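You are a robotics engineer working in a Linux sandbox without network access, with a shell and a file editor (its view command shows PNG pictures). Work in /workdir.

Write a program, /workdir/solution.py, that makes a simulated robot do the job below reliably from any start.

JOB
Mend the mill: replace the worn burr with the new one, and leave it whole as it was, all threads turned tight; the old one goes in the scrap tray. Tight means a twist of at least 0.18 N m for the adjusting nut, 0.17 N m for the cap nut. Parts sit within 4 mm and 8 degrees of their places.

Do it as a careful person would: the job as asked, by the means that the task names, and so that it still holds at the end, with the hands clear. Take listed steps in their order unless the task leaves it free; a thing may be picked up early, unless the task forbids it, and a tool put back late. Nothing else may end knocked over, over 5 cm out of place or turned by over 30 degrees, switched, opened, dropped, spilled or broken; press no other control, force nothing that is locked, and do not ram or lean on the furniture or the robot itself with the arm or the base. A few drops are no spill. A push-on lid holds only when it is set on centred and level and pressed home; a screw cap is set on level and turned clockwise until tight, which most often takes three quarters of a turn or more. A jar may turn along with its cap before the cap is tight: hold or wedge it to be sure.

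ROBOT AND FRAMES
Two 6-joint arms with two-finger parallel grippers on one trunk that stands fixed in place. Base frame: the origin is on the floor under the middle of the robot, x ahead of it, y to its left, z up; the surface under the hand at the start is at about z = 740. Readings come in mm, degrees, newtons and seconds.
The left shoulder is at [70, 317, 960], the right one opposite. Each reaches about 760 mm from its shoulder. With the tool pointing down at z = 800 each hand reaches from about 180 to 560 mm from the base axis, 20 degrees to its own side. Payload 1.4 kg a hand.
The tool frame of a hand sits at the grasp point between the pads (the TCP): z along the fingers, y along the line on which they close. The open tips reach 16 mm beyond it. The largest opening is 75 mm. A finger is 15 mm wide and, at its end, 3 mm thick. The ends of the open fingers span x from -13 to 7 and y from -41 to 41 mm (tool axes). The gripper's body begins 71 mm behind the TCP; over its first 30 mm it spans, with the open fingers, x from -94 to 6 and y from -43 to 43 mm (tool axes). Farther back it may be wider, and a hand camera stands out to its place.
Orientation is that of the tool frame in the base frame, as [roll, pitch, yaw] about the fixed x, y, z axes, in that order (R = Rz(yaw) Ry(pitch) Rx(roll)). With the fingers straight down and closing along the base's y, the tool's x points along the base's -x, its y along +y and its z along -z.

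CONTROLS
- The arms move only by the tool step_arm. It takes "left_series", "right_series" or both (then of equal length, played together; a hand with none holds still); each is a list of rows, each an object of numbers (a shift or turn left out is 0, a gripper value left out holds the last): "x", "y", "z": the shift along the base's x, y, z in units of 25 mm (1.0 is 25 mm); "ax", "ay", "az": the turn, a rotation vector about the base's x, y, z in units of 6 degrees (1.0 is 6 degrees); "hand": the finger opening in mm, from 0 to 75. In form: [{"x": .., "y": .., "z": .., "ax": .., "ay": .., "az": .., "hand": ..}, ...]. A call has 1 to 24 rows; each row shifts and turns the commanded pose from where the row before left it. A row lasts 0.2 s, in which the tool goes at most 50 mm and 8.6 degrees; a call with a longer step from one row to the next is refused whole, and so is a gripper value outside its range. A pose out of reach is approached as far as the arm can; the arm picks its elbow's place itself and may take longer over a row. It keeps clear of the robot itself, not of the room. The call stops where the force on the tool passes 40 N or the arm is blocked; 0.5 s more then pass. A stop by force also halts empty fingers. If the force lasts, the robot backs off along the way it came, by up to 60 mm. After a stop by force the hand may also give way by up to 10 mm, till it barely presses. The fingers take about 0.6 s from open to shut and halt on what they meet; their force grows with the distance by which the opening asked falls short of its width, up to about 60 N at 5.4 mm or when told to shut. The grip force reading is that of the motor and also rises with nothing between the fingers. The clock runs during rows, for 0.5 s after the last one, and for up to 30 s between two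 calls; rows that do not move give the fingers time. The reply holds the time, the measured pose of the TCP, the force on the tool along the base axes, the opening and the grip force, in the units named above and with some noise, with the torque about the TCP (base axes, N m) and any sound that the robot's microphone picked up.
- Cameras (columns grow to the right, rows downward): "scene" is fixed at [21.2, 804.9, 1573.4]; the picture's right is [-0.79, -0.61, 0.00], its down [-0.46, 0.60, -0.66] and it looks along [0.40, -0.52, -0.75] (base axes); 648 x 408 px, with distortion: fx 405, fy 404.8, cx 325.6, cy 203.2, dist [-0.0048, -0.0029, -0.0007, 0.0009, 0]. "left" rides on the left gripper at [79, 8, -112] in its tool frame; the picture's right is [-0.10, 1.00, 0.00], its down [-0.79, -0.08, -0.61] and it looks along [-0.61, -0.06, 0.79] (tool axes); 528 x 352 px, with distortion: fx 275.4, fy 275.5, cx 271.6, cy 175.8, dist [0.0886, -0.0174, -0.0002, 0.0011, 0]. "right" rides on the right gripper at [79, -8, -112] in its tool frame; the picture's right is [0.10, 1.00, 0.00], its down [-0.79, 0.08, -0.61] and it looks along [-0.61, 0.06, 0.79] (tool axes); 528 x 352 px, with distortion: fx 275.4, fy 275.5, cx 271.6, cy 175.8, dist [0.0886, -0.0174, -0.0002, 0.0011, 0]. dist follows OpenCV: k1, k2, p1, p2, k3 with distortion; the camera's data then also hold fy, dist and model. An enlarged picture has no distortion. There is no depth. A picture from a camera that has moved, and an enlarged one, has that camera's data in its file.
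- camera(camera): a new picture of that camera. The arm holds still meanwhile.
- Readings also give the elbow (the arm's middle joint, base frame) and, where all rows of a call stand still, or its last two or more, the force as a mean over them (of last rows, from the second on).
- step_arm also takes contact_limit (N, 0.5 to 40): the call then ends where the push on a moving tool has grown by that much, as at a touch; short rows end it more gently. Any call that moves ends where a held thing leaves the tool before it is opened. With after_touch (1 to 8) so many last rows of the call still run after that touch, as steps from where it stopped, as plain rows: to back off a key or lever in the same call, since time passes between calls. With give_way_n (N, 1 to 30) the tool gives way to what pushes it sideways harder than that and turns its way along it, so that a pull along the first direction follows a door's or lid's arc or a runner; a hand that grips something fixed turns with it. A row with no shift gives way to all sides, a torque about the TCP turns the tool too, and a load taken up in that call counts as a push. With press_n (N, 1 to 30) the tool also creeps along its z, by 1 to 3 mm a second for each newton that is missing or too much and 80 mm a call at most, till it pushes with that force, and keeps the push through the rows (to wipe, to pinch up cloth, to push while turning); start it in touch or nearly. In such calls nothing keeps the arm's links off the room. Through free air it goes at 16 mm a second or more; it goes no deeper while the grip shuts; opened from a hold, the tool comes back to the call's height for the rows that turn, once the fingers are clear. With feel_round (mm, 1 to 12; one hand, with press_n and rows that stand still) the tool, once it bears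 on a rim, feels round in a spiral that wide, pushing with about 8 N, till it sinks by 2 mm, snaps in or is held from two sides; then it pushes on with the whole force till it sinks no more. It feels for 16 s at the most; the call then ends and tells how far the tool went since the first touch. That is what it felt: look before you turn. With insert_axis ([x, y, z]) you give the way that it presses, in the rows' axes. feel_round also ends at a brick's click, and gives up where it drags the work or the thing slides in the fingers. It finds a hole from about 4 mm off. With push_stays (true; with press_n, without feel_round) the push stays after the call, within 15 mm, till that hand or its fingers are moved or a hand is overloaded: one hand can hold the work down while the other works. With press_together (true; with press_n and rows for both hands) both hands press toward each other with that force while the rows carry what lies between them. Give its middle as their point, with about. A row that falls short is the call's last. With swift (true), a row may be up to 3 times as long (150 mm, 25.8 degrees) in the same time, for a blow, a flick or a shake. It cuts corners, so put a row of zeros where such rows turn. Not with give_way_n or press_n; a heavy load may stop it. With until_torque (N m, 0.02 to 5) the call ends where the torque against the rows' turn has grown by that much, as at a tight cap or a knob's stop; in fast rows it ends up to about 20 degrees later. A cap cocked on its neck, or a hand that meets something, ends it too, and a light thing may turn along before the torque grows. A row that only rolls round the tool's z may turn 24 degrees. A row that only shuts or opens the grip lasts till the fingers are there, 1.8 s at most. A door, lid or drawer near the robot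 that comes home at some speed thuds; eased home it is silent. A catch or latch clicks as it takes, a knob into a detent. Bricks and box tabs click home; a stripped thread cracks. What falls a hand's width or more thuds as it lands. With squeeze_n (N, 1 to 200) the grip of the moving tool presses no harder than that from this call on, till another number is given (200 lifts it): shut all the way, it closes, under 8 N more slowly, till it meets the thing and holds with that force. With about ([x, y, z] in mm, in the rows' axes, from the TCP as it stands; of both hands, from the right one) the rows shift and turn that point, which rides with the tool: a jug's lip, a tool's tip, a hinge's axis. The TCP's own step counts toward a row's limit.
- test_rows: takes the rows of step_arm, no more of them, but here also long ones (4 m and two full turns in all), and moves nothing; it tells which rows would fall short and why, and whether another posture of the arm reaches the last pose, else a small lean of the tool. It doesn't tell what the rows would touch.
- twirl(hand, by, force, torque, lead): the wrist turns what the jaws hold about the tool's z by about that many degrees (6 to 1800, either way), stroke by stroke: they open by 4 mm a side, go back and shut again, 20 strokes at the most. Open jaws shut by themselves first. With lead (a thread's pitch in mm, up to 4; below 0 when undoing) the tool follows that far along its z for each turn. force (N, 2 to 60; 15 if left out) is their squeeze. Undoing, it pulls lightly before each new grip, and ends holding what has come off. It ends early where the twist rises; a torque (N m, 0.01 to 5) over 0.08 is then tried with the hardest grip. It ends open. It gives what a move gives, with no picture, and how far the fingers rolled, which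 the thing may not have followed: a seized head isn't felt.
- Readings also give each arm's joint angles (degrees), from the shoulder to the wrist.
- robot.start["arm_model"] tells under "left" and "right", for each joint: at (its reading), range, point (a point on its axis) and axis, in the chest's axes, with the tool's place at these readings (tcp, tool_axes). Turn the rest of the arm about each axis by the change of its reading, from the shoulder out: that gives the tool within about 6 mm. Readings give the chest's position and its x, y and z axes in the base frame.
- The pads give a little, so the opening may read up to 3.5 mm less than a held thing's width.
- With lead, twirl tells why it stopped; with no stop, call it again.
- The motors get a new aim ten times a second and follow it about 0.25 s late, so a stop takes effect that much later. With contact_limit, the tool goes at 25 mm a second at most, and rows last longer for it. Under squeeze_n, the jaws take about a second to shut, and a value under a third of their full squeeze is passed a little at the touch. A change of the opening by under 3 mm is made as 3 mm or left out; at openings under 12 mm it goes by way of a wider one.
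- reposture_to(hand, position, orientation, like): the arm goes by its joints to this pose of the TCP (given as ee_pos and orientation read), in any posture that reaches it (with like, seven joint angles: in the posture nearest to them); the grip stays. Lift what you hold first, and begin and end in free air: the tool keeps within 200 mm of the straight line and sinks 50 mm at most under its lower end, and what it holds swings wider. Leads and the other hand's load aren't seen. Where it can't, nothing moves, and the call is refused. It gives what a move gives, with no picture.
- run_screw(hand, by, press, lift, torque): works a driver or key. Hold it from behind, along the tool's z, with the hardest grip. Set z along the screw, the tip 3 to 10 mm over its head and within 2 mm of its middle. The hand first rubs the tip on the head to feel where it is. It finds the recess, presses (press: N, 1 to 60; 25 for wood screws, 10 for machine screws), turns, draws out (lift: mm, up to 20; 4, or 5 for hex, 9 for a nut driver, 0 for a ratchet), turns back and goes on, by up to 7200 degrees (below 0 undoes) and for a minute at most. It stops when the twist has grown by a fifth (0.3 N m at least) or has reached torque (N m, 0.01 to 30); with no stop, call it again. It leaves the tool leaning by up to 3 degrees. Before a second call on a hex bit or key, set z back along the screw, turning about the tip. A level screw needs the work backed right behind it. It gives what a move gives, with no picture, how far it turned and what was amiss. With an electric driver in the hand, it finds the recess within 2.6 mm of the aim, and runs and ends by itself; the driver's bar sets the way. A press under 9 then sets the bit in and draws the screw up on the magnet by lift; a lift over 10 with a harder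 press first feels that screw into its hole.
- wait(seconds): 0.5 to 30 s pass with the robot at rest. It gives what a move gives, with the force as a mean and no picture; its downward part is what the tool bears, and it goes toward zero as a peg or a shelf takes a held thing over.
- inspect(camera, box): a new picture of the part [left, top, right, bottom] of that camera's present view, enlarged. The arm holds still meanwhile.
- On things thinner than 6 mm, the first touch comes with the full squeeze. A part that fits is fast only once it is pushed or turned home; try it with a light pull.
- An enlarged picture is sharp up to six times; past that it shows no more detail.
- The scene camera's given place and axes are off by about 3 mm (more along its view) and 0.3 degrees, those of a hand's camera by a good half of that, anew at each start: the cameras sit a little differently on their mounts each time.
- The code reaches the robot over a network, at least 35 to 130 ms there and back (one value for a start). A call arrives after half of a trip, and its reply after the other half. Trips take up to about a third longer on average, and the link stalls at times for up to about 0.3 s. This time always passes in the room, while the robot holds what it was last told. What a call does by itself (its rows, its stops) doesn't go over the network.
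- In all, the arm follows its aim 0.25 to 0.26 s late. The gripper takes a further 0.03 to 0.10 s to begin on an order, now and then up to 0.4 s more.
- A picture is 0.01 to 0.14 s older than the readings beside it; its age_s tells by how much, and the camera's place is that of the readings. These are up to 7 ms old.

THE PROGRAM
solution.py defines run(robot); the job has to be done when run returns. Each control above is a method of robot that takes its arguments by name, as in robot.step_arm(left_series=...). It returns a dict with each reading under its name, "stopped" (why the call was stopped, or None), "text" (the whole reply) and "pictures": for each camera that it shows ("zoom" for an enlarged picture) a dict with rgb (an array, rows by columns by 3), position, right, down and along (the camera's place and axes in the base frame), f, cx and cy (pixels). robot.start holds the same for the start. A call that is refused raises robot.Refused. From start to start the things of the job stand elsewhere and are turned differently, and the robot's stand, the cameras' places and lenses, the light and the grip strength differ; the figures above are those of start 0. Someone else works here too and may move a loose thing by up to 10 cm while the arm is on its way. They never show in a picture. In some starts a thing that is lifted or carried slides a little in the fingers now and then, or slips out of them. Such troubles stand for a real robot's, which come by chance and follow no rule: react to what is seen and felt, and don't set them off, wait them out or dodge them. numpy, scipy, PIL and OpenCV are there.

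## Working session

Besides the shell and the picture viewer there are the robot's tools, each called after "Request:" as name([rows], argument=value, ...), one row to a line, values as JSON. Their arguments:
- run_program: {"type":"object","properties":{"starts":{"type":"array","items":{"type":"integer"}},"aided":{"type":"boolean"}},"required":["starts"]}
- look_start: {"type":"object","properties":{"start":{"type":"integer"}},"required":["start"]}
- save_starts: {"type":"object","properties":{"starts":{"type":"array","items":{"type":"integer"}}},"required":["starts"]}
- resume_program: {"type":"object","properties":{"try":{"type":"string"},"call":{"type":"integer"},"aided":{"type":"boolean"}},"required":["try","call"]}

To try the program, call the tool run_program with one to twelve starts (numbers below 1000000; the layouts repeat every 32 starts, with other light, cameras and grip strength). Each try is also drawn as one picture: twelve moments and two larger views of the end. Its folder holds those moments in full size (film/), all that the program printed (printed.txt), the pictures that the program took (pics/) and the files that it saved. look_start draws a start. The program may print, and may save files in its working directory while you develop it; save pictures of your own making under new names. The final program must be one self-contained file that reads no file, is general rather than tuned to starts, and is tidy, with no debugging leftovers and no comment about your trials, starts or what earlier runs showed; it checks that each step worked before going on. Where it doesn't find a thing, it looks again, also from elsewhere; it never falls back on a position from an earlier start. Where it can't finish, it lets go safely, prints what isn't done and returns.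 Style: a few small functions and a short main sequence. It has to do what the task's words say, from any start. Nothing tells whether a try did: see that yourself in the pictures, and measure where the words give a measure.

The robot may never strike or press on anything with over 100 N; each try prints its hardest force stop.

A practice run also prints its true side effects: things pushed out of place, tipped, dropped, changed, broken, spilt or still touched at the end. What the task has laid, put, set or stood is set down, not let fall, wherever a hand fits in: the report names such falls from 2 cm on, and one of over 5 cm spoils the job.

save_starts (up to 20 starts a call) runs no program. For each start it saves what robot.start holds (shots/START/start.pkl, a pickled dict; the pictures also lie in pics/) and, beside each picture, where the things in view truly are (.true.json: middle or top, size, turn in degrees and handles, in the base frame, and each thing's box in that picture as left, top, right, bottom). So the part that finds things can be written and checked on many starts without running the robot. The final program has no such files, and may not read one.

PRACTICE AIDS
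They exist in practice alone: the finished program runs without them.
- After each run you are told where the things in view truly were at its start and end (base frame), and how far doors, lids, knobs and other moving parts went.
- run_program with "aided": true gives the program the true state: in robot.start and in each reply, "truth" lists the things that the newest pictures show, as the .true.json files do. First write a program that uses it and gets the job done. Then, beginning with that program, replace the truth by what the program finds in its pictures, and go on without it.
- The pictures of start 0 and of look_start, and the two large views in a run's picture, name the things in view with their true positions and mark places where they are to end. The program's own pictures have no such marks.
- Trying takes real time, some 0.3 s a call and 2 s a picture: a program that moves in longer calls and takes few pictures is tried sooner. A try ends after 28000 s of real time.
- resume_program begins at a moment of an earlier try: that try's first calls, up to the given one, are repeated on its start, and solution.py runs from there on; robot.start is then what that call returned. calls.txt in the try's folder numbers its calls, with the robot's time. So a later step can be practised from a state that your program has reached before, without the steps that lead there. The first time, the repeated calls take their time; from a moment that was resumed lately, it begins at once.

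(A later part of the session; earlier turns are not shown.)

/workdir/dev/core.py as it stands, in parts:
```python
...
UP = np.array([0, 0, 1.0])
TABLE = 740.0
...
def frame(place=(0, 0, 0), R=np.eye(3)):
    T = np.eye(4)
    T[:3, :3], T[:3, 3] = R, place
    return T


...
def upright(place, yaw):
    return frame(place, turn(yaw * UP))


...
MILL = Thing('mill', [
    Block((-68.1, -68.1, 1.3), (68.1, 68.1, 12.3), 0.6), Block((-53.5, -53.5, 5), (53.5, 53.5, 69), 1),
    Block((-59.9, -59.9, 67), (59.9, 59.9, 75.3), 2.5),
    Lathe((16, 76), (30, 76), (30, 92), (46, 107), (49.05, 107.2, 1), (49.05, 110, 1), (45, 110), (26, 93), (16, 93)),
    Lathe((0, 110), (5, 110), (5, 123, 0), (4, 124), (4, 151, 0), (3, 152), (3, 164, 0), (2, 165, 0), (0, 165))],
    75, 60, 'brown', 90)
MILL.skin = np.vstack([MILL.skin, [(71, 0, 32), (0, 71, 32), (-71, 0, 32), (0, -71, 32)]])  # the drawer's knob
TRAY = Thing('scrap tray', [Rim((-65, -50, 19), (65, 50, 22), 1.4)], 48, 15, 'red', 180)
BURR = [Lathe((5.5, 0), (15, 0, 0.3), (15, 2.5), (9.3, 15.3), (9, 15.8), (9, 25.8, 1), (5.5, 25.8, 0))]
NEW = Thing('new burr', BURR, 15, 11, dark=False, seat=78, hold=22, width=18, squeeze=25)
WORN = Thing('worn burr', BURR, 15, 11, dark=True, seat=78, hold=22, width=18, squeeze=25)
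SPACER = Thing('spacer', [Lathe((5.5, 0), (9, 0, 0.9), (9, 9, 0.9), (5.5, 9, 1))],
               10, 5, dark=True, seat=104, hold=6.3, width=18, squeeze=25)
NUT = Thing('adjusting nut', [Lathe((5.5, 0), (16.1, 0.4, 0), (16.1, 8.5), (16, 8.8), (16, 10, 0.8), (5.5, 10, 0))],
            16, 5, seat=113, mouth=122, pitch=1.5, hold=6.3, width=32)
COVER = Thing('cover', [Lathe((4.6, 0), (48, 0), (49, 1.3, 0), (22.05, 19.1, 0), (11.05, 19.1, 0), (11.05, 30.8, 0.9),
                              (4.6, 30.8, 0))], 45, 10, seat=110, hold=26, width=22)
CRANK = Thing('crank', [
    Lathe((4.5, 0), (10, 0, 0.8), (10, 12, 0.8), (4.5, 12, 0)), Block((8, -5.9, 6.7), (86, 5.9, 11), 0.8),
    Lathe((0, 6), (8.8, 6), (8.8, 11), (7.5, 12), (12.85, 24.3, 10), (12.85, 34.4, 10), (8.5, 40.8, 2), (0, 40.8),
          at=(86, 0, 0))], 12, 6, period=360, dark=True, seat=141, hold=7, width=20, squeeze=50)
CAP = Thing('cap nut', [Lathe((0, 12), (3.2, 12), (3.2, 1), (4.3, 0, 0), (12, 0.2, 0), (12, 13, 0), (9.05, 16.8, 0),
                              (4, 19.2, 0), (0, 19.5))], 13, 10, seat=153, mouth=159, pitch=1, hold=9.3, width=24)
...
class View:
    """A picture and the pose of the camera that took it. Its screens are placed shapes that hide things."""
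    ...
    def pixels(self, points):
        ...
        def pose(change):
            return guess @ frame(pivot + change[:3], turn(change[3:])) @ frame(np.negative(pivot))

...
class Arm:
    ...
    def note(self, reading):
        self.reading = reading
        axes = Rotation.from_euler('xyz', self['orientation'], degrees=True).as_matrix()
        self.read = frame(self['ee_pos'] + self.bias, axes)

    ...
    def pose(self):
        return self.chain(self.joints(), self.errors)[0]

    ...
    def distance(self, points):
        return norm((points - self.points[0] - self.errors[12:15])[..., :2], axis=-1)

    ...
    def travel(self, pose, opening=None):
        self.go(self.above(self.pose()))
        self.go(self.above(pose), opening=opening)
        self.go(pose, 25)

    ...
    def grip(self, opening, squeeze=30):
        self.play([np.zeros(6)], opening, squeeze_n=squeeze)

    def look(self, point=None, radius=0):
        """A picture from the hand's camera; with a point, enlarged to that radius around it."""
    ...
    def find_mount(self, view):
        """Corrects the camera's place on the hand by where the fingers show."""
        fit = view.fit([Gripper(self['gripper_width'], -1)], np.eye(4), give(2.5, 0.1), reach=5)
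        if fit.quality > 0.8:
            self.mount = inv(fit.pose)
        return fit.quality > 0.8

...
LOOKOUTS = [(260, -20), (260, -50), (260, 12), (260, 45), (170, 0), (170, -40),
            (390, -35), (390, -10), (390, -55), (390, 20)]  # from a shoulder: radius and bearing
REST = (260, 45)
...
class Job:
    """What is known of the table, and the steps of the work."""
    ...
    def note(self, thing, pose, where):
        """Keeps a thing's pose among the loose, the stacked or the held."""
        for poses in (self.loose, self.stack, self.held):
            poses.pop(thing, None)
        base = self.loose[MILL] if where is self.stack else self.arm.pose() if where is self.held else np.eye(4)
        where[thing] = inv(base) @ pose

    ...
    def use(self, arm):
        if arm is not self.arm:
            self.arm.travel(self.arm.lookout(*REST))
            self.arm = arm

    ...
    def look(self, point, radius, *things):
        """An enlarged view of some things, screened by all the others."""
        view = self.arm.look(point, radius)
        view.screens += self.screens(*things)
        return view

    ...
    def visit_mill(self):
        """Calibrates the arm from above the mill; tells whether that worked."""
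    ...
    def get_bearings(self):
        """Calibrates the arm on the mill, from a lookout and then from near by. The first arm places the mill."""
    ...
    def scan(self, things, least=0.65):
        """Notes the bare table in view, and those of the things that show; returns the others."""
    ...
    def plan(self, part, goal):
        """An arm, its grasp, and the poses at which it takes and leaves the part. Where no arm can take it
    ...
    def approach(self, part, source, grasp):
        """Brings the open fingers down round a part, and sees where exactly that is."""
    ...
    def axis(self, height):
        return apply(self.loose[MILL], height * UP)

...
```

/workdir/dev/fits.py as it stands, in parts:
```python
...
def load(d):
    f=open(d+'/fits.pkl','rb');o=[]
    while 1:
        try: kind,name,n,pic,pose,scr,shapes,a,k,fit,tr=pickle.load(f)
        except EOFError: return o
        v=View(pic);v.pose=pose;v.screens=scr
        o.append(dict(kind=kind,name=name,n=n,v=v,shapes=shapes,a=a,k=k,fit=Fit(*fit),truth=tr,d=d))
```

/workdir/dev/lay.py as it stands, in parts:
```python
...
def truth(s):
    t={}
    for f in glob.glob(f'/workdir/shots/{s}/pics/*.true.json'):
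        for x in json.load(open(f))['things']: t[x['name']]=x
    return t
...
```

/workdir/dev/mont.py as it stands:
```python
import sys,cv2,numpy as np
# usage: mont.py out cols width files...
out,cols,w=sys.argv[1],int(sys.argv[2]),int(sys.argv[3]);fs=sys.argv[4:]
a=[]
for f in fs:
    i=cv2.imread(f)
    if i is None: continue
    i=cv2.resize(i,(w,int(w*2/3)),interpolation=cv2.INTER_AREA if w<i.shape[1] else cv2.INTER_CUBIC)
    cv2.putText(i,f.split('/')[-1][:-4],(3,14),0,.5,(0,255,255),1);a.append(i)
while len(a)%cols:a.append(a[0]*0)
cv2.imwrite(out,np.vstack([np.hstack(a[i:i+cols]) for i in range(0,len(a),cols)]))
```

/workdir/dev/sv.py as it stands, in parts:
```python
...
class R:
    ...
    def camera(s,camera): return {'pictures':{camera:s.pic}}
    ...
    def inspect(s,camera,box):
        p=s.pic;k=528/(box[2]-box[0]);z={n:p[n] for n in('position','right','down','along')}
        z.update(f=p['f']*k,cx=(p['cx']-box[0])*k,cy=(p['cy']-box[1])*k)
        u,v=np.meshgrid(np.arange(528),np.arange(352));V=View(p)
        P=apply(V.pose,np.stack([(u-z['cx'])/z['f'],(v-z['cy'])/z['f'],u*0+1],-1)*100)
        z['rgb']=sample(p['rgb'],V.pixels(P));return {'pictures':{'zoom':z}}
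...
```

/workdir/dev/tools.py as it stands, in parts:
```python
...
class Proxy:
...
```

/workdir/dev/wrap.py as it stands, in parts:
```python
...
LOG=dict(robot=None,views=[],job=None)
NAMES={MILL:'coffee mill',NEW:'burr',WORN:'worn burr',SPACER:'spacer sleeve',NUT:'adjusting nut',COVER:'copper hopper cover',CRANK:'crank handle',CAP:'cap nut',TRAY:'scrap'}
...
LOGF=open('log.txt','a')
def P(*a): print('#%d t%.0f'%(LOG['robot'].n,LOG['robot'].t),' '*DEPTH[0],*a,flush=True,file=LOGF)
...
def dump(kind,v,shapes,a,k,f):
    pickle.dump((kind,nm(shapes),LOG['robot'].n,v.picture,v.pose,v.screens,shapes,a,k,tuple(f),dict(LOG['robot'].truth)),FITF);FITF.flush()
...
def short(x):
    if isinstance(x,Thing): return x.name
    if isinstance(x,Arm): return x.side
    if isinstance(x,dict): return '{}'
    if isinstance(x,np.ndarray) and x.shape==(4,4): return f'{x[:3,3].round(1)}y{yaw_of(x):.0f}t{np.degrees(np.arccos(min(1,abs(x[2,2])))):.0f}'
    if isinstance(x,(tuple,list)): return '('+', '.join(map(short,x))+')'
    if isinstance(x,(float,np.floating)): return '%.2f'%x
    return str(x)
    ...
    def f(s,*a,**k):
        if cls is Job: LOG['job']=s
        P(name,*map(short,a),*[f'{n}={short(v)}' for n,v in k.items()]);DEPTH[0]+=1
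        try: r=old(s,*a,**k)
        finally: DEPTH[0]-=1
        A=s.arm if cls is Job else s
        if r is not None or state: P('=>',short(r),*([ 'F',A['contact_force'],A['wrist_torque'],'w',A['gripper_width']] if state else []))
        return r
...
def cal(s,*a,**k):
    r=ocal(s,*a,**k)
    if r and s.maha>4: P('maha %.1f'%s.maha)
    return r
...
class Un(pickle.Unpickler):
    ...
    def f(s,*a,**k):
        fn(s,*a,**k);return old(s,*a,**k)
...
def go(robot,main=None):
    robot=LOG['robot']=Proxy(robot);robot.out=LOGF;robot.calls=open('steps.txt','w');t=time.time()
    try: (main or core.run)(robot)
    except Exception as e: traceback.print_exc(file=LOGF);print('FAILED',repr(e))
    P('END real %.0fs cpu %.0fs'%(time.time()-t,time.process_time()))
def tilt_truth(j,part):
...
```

View /tmp/m.png

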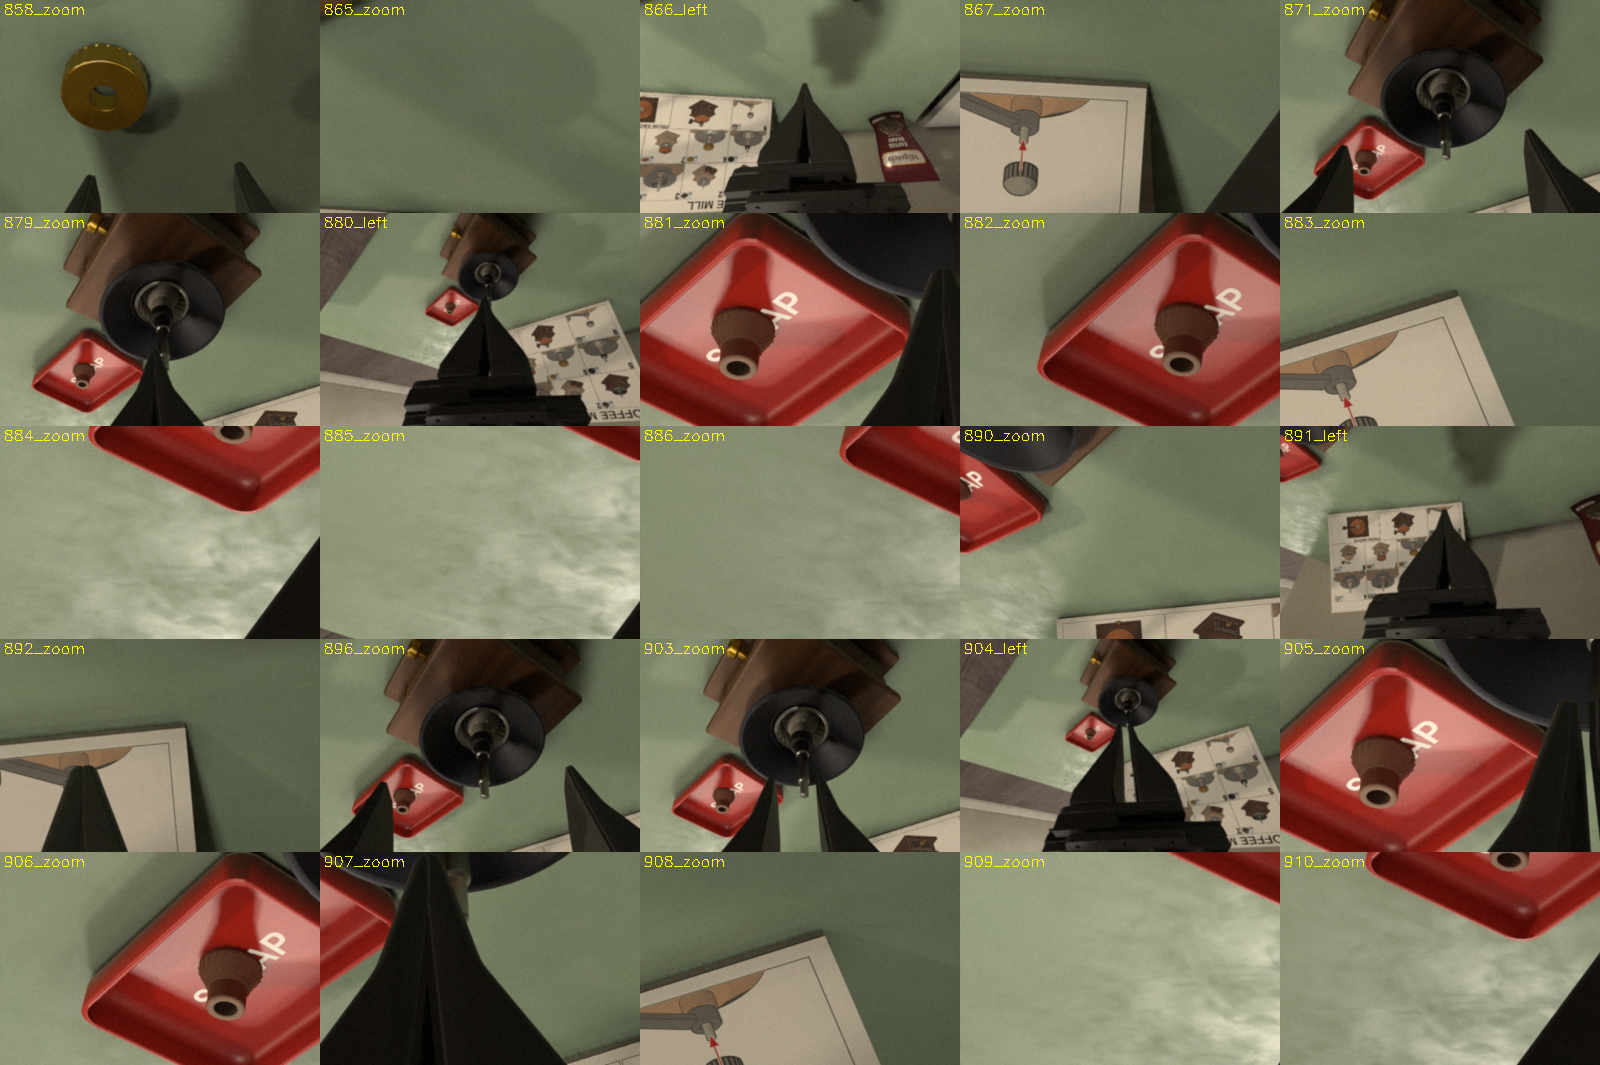

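View /tmp/m2.png

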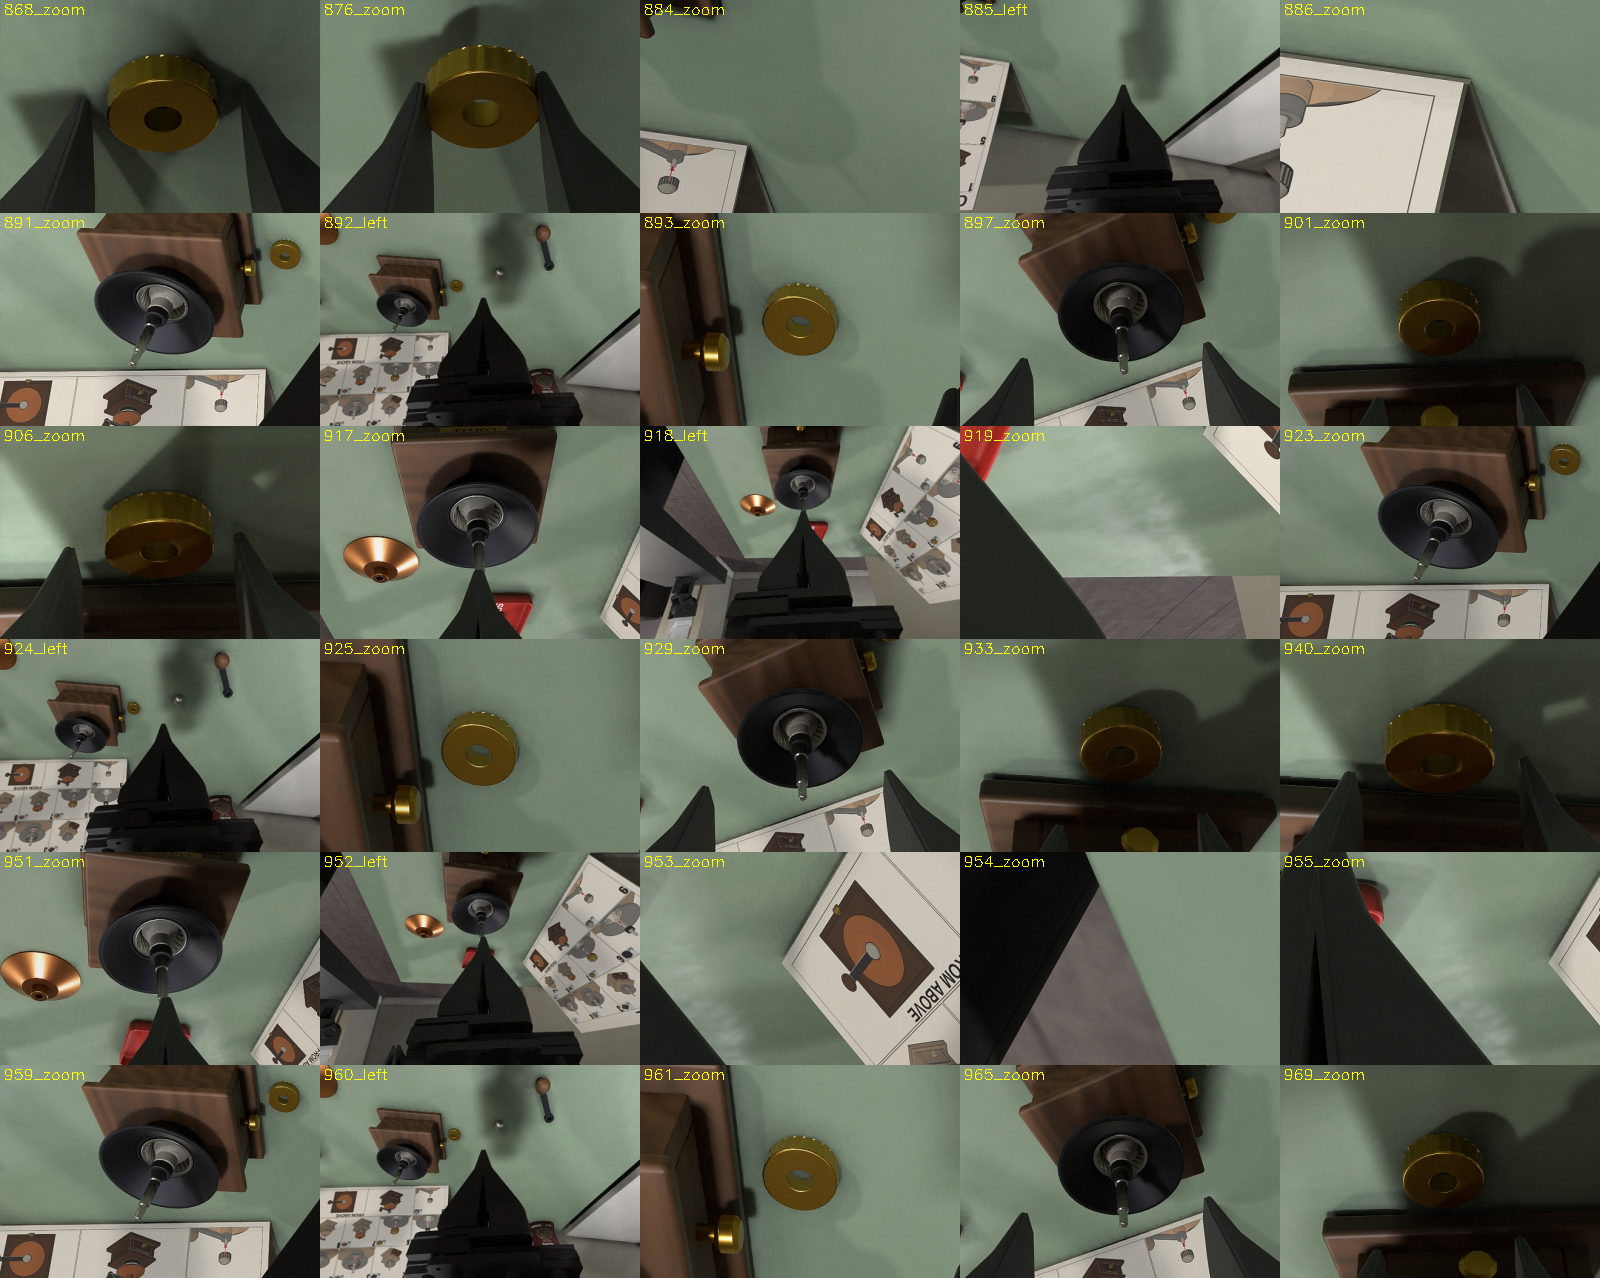

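```bash
cd /workdir; P=runs/043_start215/pics; ls $P | grep -v json | sort -n | awk -F_ '$1>=977' | tr '\n' ' '; awk '$1>=895 && $1<=955' runs/043_start215/calls.txt | tr '\n' ';'; python3 dev/mont.py /tmp/m2.png 3 530 $P/906_zoom.png $P/940_zoom.png $P/977_zoom.png $(ls $P | grep -v json | sort -n | awk -F_ '$1>=1001{print "'$P'/"$0}' | head -9); cat $P/906_zoom.json
```

```text
977_zoom.png 989_zoom.png 990_left.png 991_zoom.png 995_zoom.png 996_left.png 997_zoom.png 1001_zoom.png 1005_zoom.png 1010_zoom.png 1021_zoom.png 1022_left.png 1026_zoom.png 1027_left.png 1028_zoom.png 1032_zoom.png 1037_zoom.png 1042_zoom.png 1053_zoom.png 1054_left.png 1055_zoom.png 1056_zoom.png 1060_zoom.png 1061_left.png 1062_zoom.png 1066_zoom.png 1070_zoom.png 1075_zoom.png 1086_zoom.png 1087_left.png 1088_zoom.png 1089_zoom.png 1090_zoom.png 1095_zoom.png 1096_left.png 1097_zoom.png 1101_zoom.png 1105_zoom.png 1110_zoom.png 1121_zoom.png 1122_left.png 1123_zoom.png 1124_zoom.png 1125_zoom.png 1129_zoom.png 1130_left.png 1131_zoom.png 1135_zoom.png 1139_zoom.png 1144_zoom.png 895 1224.0 s step_arm;896 1224.8 s step_arm;897 1225.0 s inspect;898 1226.6 s camera;899 1226.8 s inspect;900 1229.2 s step_arm;901 1230.8 s step_arm;902 1231.7 s step_arm;903 1231.8 s inspect;904 1234.7 s step_arm;905 1237.4 s step_arm;906 1239.7 s step_arm;907 1239.8 s inspect;908 1241.0 s step_arm;909 1241.8 s step_arm;910 1242.7 s step_arm;911 1243.5 s step_arm;912 1245.0 s step_arm;913 1246.0 s step_arm;914 1247.0 s step_arm;915 1247.2 s inspect;916 1248.6 s step_arm;917 1249.7 s step_arm;918 1250.7 s step_arm;919 1253.5 s step_arm;920 1255.1 s wait;921 1256.3 s step_arm;922 1258.2 s step_arm;923 1259.8 s step_arm;924 1261.5 s step_arm;925 1262.3 s step_arm;926 1262.5 s inspect;927 1262.9 s camera;928 1263.1 s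 inspect;929 1265.1 s step_arm;930 1268.5 s step_arm;931 1269.4 s step_arm;932 1269.5 s inspect;933 1271.1 s camera;934 1271.3 s inspect;935 1273.8 s step_arm;936 1275.4 s step_arm;937 1276.3 s step_arm;938 1276.4 s inspect;939 1280.5 s step_arm;940 1283.2 s step_arm;941 1285.5 s step_arm;942 1285.6 s inspect;943 1286.8 s step_arm;944 1288.3 s step_arm;945 1289.3 s step_arm;946 1290.4 s step_arm;947 1290.5 s inspect;948 1291.8 s step_arm;949 1292.9 s step_arm;950 1293.9 s step_arm;951 1296.5 s step_arm;952 1298.2 s wait;953 1299.4 s step_arm;954 1301.3 s step_arm;955 1302.9 s step_arm;{"position": [447.6, 430.9, 832.5], "right": [0.9949, 0.065, 0.0772], "down": [-0.0388, -0.4597, 0.8872], "along": [0.0932, -0.8856, -0.4549], "f": 862.5, "cx": 259.9, "cy": 301.6, "age_s": 0.027}
```

View /tmp/m2.png

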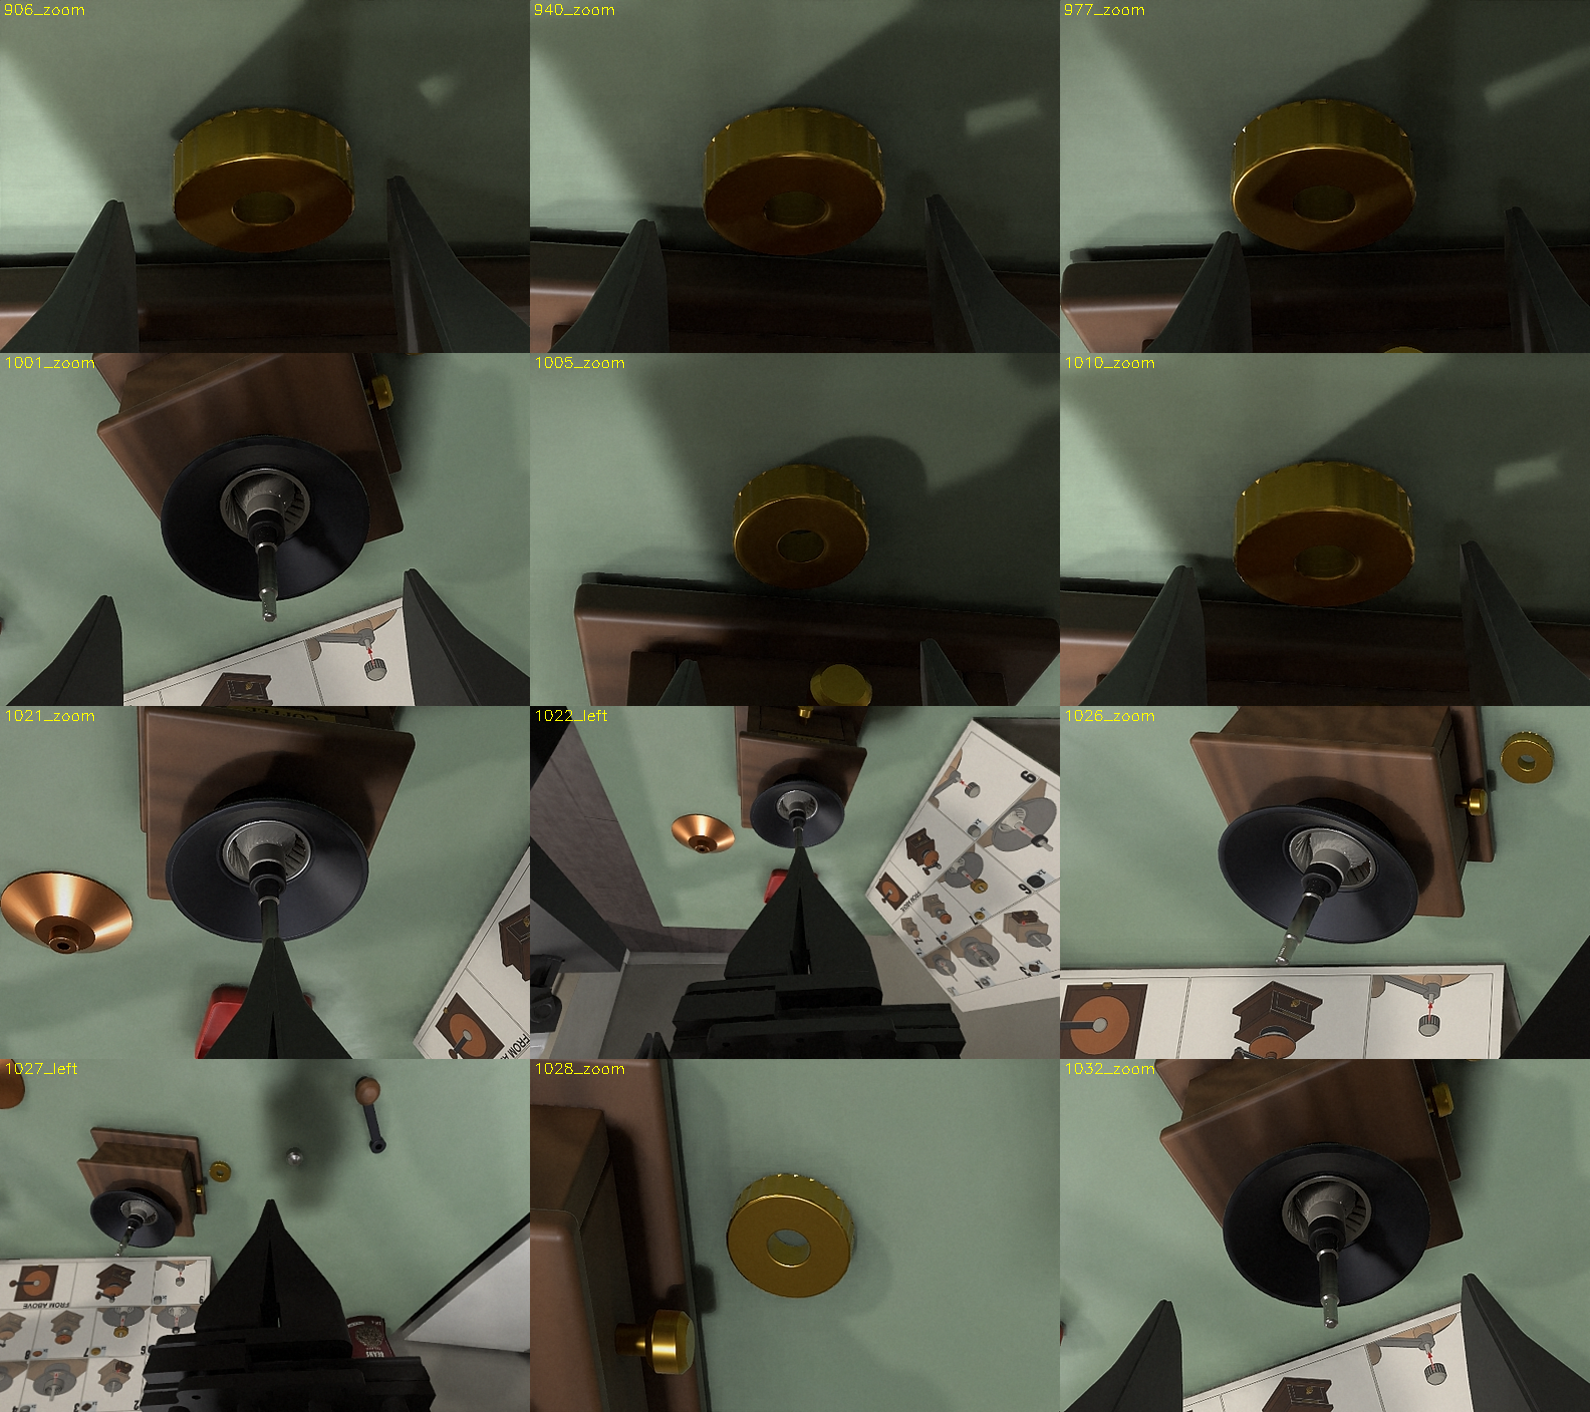

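```bash
cd /workdir; cat dev/tools.py; cat dev/exp.py | head -40; ls shots | tr '\n' ' '; grep -n -v step_arm runs/043_start216/calls.txt | awk -F: '$1>835 && $1<880' | tr '\n' ';'; cat runs/042_start204/printed.txt; grep -c . runs/042_start204/calls.txt; grep -n wait runs/042_start204/calls.txt | tr '\n' ';'
```

```text
import pickle,sys,os,time
import numpy as np,cv2
np.set_printoptions(precision=2,suppress=True,linewidth=220)
def draw(v,k=2):
    im=cv2.resize(v.picture['rgb'][:,:,::-1],None,fx=k,fy=k,interpolation=cv2.INTER_CUBIC);im=(255*(im/255.)**.75).astype(np.uint8)
    for L in getattr(v,'all',[]):
        for u,ok in zip(L['u'],L['ok']):
            cv2.circle(im,tuple(np.int32(((u+.5)*k-.5)*16)),18,(255,255,0) if ok else (255,0,255),-1,cv2.LINE_AA,4)
    return im
def hook(S):
    """keep every fit's points on the view, for drawing"""
    old=S.View.fit
    def fit(self,*a,**k):
        self.last=None;f=old(self,*a,**k)
        if self.last: self.all=getattr(self,'all',[])+[self.last]
        return f
    S.View.fit=fit
def save(v,name): cv2.imwrite(name+'.png',draw(v))
class Proxy:
    LIMIT=3600
    """robot wrapper: keeps truth, lets a resumed run have the layout's start"""
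    def __init__(s,robot,shot=None):
        s.T0=time.time();s.robot=robot;s.start=robot.start;s.truth={};s.n=0;s.all=0;s.last=None;s.t=0;s.out=sys.stdout;s.calls=None
        if shot is not None: s.start=pickle.load(open(f'/workdir/shots/{shot}/start.pkl','rb'))
    def __getattr__(s,name):
        if name=='Refused': return s.robot.Refused
        def f(**k):
            if time.time()-s.T0>s.LIMIT: raise RuntimeError('dev time limit')
            r=getattr(s.robot,name)(**k);s.n+=name!='test_rows';s.all+=1;s.last=r;s.t=r.get('time',s.t)
            for t in r.get('truth') or []: s.truth[t['name']]=t
            if s.calls and name!='test_rows':
                for sd in('left','right'):
                    if sd+'_series' in k:
                        d=np.sum([[w.get(c,0) for c in('x','y','z','ax','ay','az')] for w in k[sd+'_series']],0)*np.repeat([25,6],3)
                        print(s.n,'%.0f'%s.t,sd[0],len(k[sd+'_series']),d.round(1),'->',*[np.array(r[sd+'_'+c]) for c in('ee_pos','orientation','contact_force','wrist_torque','gripper_width')],file=s.calls,flush=True)
            if r.get('stopped'): print('   STOP',r['stopped'][:110],file=s.out)
            ex=[l for l in r['text'].split('\n') if any(w in l.lower() for w in('sound','heard','click','thud','crack'))]
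            if ex: print('   SOUND',ex,file=s.out)
            return r
        return f
    def tr(s,n):
        t=s.truth.get(n);return t and (t['centre'],t['yaw'],t['tilt'],t['foot_top_z'])
def show(A,n=''):
    print(n,'#%d'%A.robot.n,A.pose()[:3,3],'F',A['contact_force'],A['wrist_torque'],'w',A['gripper_width'],A['finger_force'])
def sheet(V,out='/tmp/m.png',cols=3,w=640):
    a=[cv2.resize(draw(v),(w,w*2//3),interpolation=cv2.INTER_AREA) for v in V]
    while len(a)%cols:a.append(a[0]*0)
    cv2.imwrite(out,np.vstack([np.hstack(a[i:i+cols]) for i in range(0,len(a),cols)]))
def boot(robot,core,side='left',shot=14,M=None,errors=None):
    robot=Proxy(robot,shot);A=core.Arm(robot,side);A.find_mount(A.wide);A.call('wait',seconds=.5)
    A.errors[:]=[-1.65,-0.05,0.76,0.35,-4.06,0.54,0,0,0,0,0,0,2.78,4.25,0.47,-0.31,-1.7,-1.2];A.spread[:6,:6]*=.01;A.spread[12:,12:]*=.1
    return robot,A
import sys;sys.path.insert(0,'/workdir/dev')
import core;from core import *;from tools import *
hook(core)
M=frame([427,182,740],turn([0,0,-64]));m=M[:3,3];y0=-18
NAMES={'spacer':'spacer sleeve','new burr':'burr','cover':'copper hopper cover','crank':'crank handle'}
class J:
    def __init__(s,robot): s.robot,s.A=boot(robot,core);s.n=0;s.P=None;s.stack=[]
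    def sv(s,v,t): s.n+=1;save(v,'%02d%s'%(s.n,t))
    def size(s,P): return 55 if P is COVER else 24
    def take(s,P,X,hd,lean=15):
        A=s.A;s.P=P;c=np.array([0,0,P.hold*.7])
        A.go(pinch(X[:3,3]+[0,0,205],hd,lean),opening=P.width+14)
        for z in(P.hold+35,P.hold):
            G=pinch(X[:3,3]+[0,0,z],hd,lean);A.go(G,speed=25 if z>P.hold else 6,within=1.5)
            v=A.look(apply(X,c),s.size(P)+4);f=v.fit(P.shapes,X,give(5 if z>P.hold else 2,.4,3 if P is CRANK else .01),c,reach=60 if z>P.hold else 15);X=f.pose;print(P.name,'q %.2f'%f.quality,X[:3,3],X[:3,2]*57.3,s.robot.tr(NAMES.get(P.name,P.name)));s.sv(v,'t')
        G=pinch(X[:3,3]+[0,0,P.hold],hd,lean);A.go(G,speed=6,within=.8);print('miss',difference(G,A.pose()))
        A.grip(0,P.squeeze);show(A,'gripped');s.H=inv(A.pose())@X;print('held',apply(s.H,[0,0,P.hold]))
        A.go(raised(A.pose(),50),speed=6);s.held()
        A.go(raised(A.pose(),150))
    def held(s):
        A,P=s.A,s.P
        v=A.look(apply(A.pose()@s.H,[0,0,P.hold*.7]),s.size(P));f=v.fit(P.shapes,A.pose()@s.H,give(1,2,3 if P is CRANK else .01),(0,0,P.hold),reach=15);s.H=inv(A.pose())@f.pose
        print('  held q %.2f'%f.quality,f.change,apply(s.H,[0,0,P.hold]),np.sqrt(np.diag(f.spread)));s.sv(v,'h')
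    def mill(s,r=55):
        A=s.A;v=A.look(m+[0,0,120],r) if r else A.look()
        if s.P: v.screens.append((s.P.shapes,A.pose()@s.H))
        v.screens+=getattr(s,'extra',[])
        f=A.calibrate(v,MILL+sum(map(seated,s.stack),[]),M);print('  mill q %.2f'%f.quality,f.change);s.sv(v,'m')
    def aim(s,z,off=(0,0)):
        X=s.A.pose()@s.H;R=turn(np.degrees(np.cross(X[:3,2],UP)))@X[:3,:3]
        return frame(m+[*off,z],R)@inv(s.H)
    def rep(s,n=''):
        A=s.A;X=A.pose()@s.H;print(n,'foot',X[:3,3]-m,'tilt',X[:2,2]*57.3,'F',A['contact_force'],A['wrist_torque'],'w',A['gripper_width'],s.robot.tr(NAMES.get(s.P.name,s.P.name)),'#',s.robot.n)
    def arc(s,deg,dz=0,w=7,**k):
        T=s.A.pose();n=int(abs(deg)/w)+1
        return s.A.follow([frame(m+[0,0,dz*t],turn([0,0,deg*t]))@frame(-m)@T for t in np.arange(1,n+1)/n],**k)
0 1 10 11 12 13 14 15 16 17 18 19 2 20 21 22 23 24 25 26 27 28 29 3 30 31 4 5 6 7 8 9 836:836 1075.0 s inspect;837:837 1080.5 s wait;843:843 1084.9 s inspect;844:844 1085.3 s camera;845:845 1085.5 s inspect;846:846 1087.1 s inspect;847:847 1088.7 s inspect;848:848 1090.3 s inspect;849:849 1091.6 s inspect;850:850 1093.0 s inspect;854:854 1097.4 s inspect;855:855 1097.6 s camera;856:856 1097.8 s inspect;860:860 1102.3 s inspect;861:861 1107.5 s wait;867:867 1114.0 s inspect;868:868 1115.6 s camera;869:869 1115.7 s inspect;870:870 1117.2 s inspect;871:871 1118.7 s inspect;872:872 1120.1 s inspect;876:876 1124.6 s inspect;877:877 1124.8 s camera;878:878 1125.0 s inspect;Another go: the new burr is not where it should be.
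Another go: stopped in row 5 (left hand): the held thing left the tool; the commanded pose is now the measured one.
Another go: stopped in row 1 (left hand): the force on the tool passed its limit at 45 N (the readings are from after the stop); the commanded pose is now the measured one.
Another go: stopped in row 2 (left hand): the force on the tool passed its limit at 41 N (the readings are from after the stop); the commanded pose is now the measured one.
Another go: stopped in row 1 (left hand): the force on the tool passed its limit at 40 N (the readings are from after the stop); the commanded pose is now the measured one.
Another go: the cap nut is not where it should be.
Another go: stopped in row 1 (left hand): the force on the tool passed its limit at 40 N (the readings are from after the stop); the commanded pose is now the measured one.
Another go: stopped in row 1 (left hand): the force on the tool passed its limit at 40 N (the readings are from after the stop); the commanded pose is now the measured one.
Another go: stopped in row 1 (left hand): the force on the tool passed its limit at 40 N (the readings are from after the stop); the commanded pose is now the measured one.
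Another go: stopped in row 1 (left hand): the force on the tool passed its limit at 43 N (the readings are from after the stop); the commanded pose is now the measured one.
Stopped: the cap nut resists all goes. Not done: fit the cap nut, lock the cap nut
1548
734:734 1034.0 s wait;1215:1215 1650.5 s wait;1262:1262 1735.1 s wait;1312:1312 1827.7 s wait;1347:1347 1892.4 s wait;1386:1386 1959.9 s wait;1423:1423 2018.1 s wait;1462:1462 2083.5 s wait;1502:1502 2151.7 s wait;1543:1543 2223.2 s wait;
```

Request:
save_starts(starts=[204,215,216])

```text
shots/204: start.pkl, pics/000_scene.true.json, pics/000_right.true.json, pics/000_left.true.json
shots/215: start.pkl, pics/000_scene.true.json, pics/000_right.true.json, pics/000_left.true.json
shots/216: start.pkl, pics/000_scene.true.json, pics/000_right.true.json, pics/000_left.true.json
```

```bash
cd /workdir; cat > dev/scene.py <<'E'
"""dev: builds a Job at a resumed moment from the truth"""
from wrap import *
import os
def truth_pose(R,thing):
    t=R.truth.get('scrap tray' if thing is TRAY else NAMES[thing])
    if t is None: return None
    T=upright([*t['centre'][:2],TABLE],t['yaw'])
    return T@frame([-44.4,0,0]) if thing is CRANK else T
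def build(robot,shot,stack,loose,tag=''):
    R=LOG['robot']=Proxy(robot,shot);R.out=LOGF;R.calls=open('steps.txt','w')
    job=LOG['job']=Job(R)
    for arm in job.arms: arm.find_mount(arm.wide);arm.note(robot.start)
    job.stack={p:frame(p.seat*UP) for p in stack};job.crank_yaw=0
    R.camera(camera='scene')
    ck=f'/workdir/dev/cal_{shot}{tag}.pkl'
    if os.path.exists(ck):
        cal,job.bare,poses=pickle.load(open(ck,'rb'))
        for arm in job.arms: arm.errors,arm.spread,arm.calibrated=cal[arm.side]
        job.loose={t:poses[t.name] for t in [MILL,TRAY,*loose] if t.name in poses}
    else:
        for arm in job.arms: arm.travel(arm.lookout(*REST),0)
        R.camera(camera='scene')
        job.loose={t:truth_pose(R,t) for t in [MILL,TRAY,*loose] if truth_pose(R,t) is not None}
        for arm in job.arms[::-1]:
            job.use(arm);job.get_bearings()
            for lookout in LOOKOUTS[:4]:
                arm.travel(arm.lookout(*lookout),0);job.scan([])
        job.loose={t:truth_pose(R,t) for t in [MILL,TRAY,*loose] if truth_pose(R,t) is not None}
        pickle.dump(({a.side:(a.errors,a.spread,a.calibrated) for a in job.arms},job.bare,{t.name:p for t,p in job.loose.items()}),open(ck,'wb'))
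    job.arms.sort(key=lambda arm:arm.distance(job.axis(0)))
    P('BUILT',[(t.name,short(p)) for t,p in job.loose.items()],[a.errors.round(1) for a in job.arms])
    return R,job
def snap(R,name,point,r=60):
    p=R.camera(camera='scene')['pictures']['scene'];v=View(p);u=v.pixels(np.array(point,float));s=max(r*p['f']/norm(point-v.pose[:3,3]),22)
    z=R.inspect(camera='scene',box=np.int32([u[0]-1.5*s,u[1]-s,u[0]+1.5*s,u[1]+s]).tolist())['pictures']['zoom']
    cv2.imwrite(name+'.png',z['rgb'][:,:,::-1])
def state(R,job,n,*names):
    A=job.arm;P(n,short(A.pose()),'F',A['contact_force'],A['wrist_torque'],'w',A['gripper_width'],A['finger_force'],*[(k,R.tr(k)) for k in names])
def guarded(f):
    def run(robot):
        t=time.time()
        try: f(robot)
        except Exception as e: traceback.print_exc(file=LOGF);print('FAILED',repr(e))
        P('END real %.0fs'%(time.time()-t))
    return run
E
cat > solution.py <<'E'
import sys;sys.path.insert(0,'/workdir/dev')
from scene import *
@guarded
def run(robot):
    R,job=build(robot,215,[NEW,SPACER],[WORN,NUT,COVER,CRANK,CAP])
    job.use(job.arms[0]);job.visit_mill()
    arm,grasp,source,target,reached=job.plan(NUT,MILL)
    job.use(arm);job.approach(NUT,source,grasp)
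    nut=job.pose(NUT)[:3,3]
    state(R,job,'approached','adjusting nut','coffee mill');snap(R,'a',nut+40*UP,90)
    arm.go(job.pose(NUT)@grasp,6,within=0.8);state(R,job,'there')
    for w in(40,36,32,28,0):
        arm.grip(w,30);v=arm.look(nut,45);cv2.imwrite(f'g{w}.png',v.picture['rgb'][:,:,::-1]);snap(R,f's{w}',nut+40*UP,90)
        state(R,job,f'grip {w}','adjusting nut','coffee mill')
    arm.grip(46)
E
```

```text
(no output)
```

Request:
resume_program(try="runs/043_start215", call=903, aided=true)

```text
start 215: the program ran to its end; ended at 1338 s after 114 calls; force stops 0; side effects: ml body is still touched; picture: runs/045_start215/film.png
truly, at the start (base frame, mm): coffee mill middle [469.0, 211.0, 822.0], turned -173.0 degrees; grounds drawer middle [467.0, 227.0, 772.0], turned -173.0 degrees; burr middle [561.0, 58.0, 753.0], turned 17.0 degrees; copper hopper cover middle [469.0, 211.0, 865.0], turned -173.0 degrees; crank handle middle [425.0, 206.0, 901.0], turned -173.0 degrees; cap nut middle [469.0, 211.0, 903.0], turned -173.0 degrees; scrap tray middle [540.0, -110.0, 751.0], turned -90.0 degrees; leaflet middle [788.0, 105.0, 873.0], turned -79.0 degrees
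truly, at the end (base frame, mm): coffee mill middle [472.0, 212.0, 822.0], turned -174.0 degrees; grounds drawer middle [470.0, 228.0, 772.0], turned -175.0 degrees; grinding ring middle [472.0, 212.0, 824.0], turned -174.0 degrees; burr middle [472.0, 212.0, 831.0], turned 29.0 degrees; spacer sleeve middle [472.0, 212.0, 848.0], turned -154.0 degrees; copper hopper cover middle [362.0, 28.0, 755.0], turned 155.0 degrees; crank handle middle [332.0, 494.0, 760.0], turned -143.0 degrees; adjusting nut middle [448.0, 305.0, 745.0], turned 31.0 degrees; cap nut middle [403.0, 410.0, 750.0], turned -61.0 degrees; worn burr middle [540.0, -116.0, 757.0], turned 115.0 degrees; scrap top [540.0, -110.0, 744.0], turned -90.0 degrees; leaflet middle [788.0, 105.0, 873.0], turned -79.0 degrees; scrap tray middle [540.0, -110.0, 751.0], turned -90.0 degrees
```

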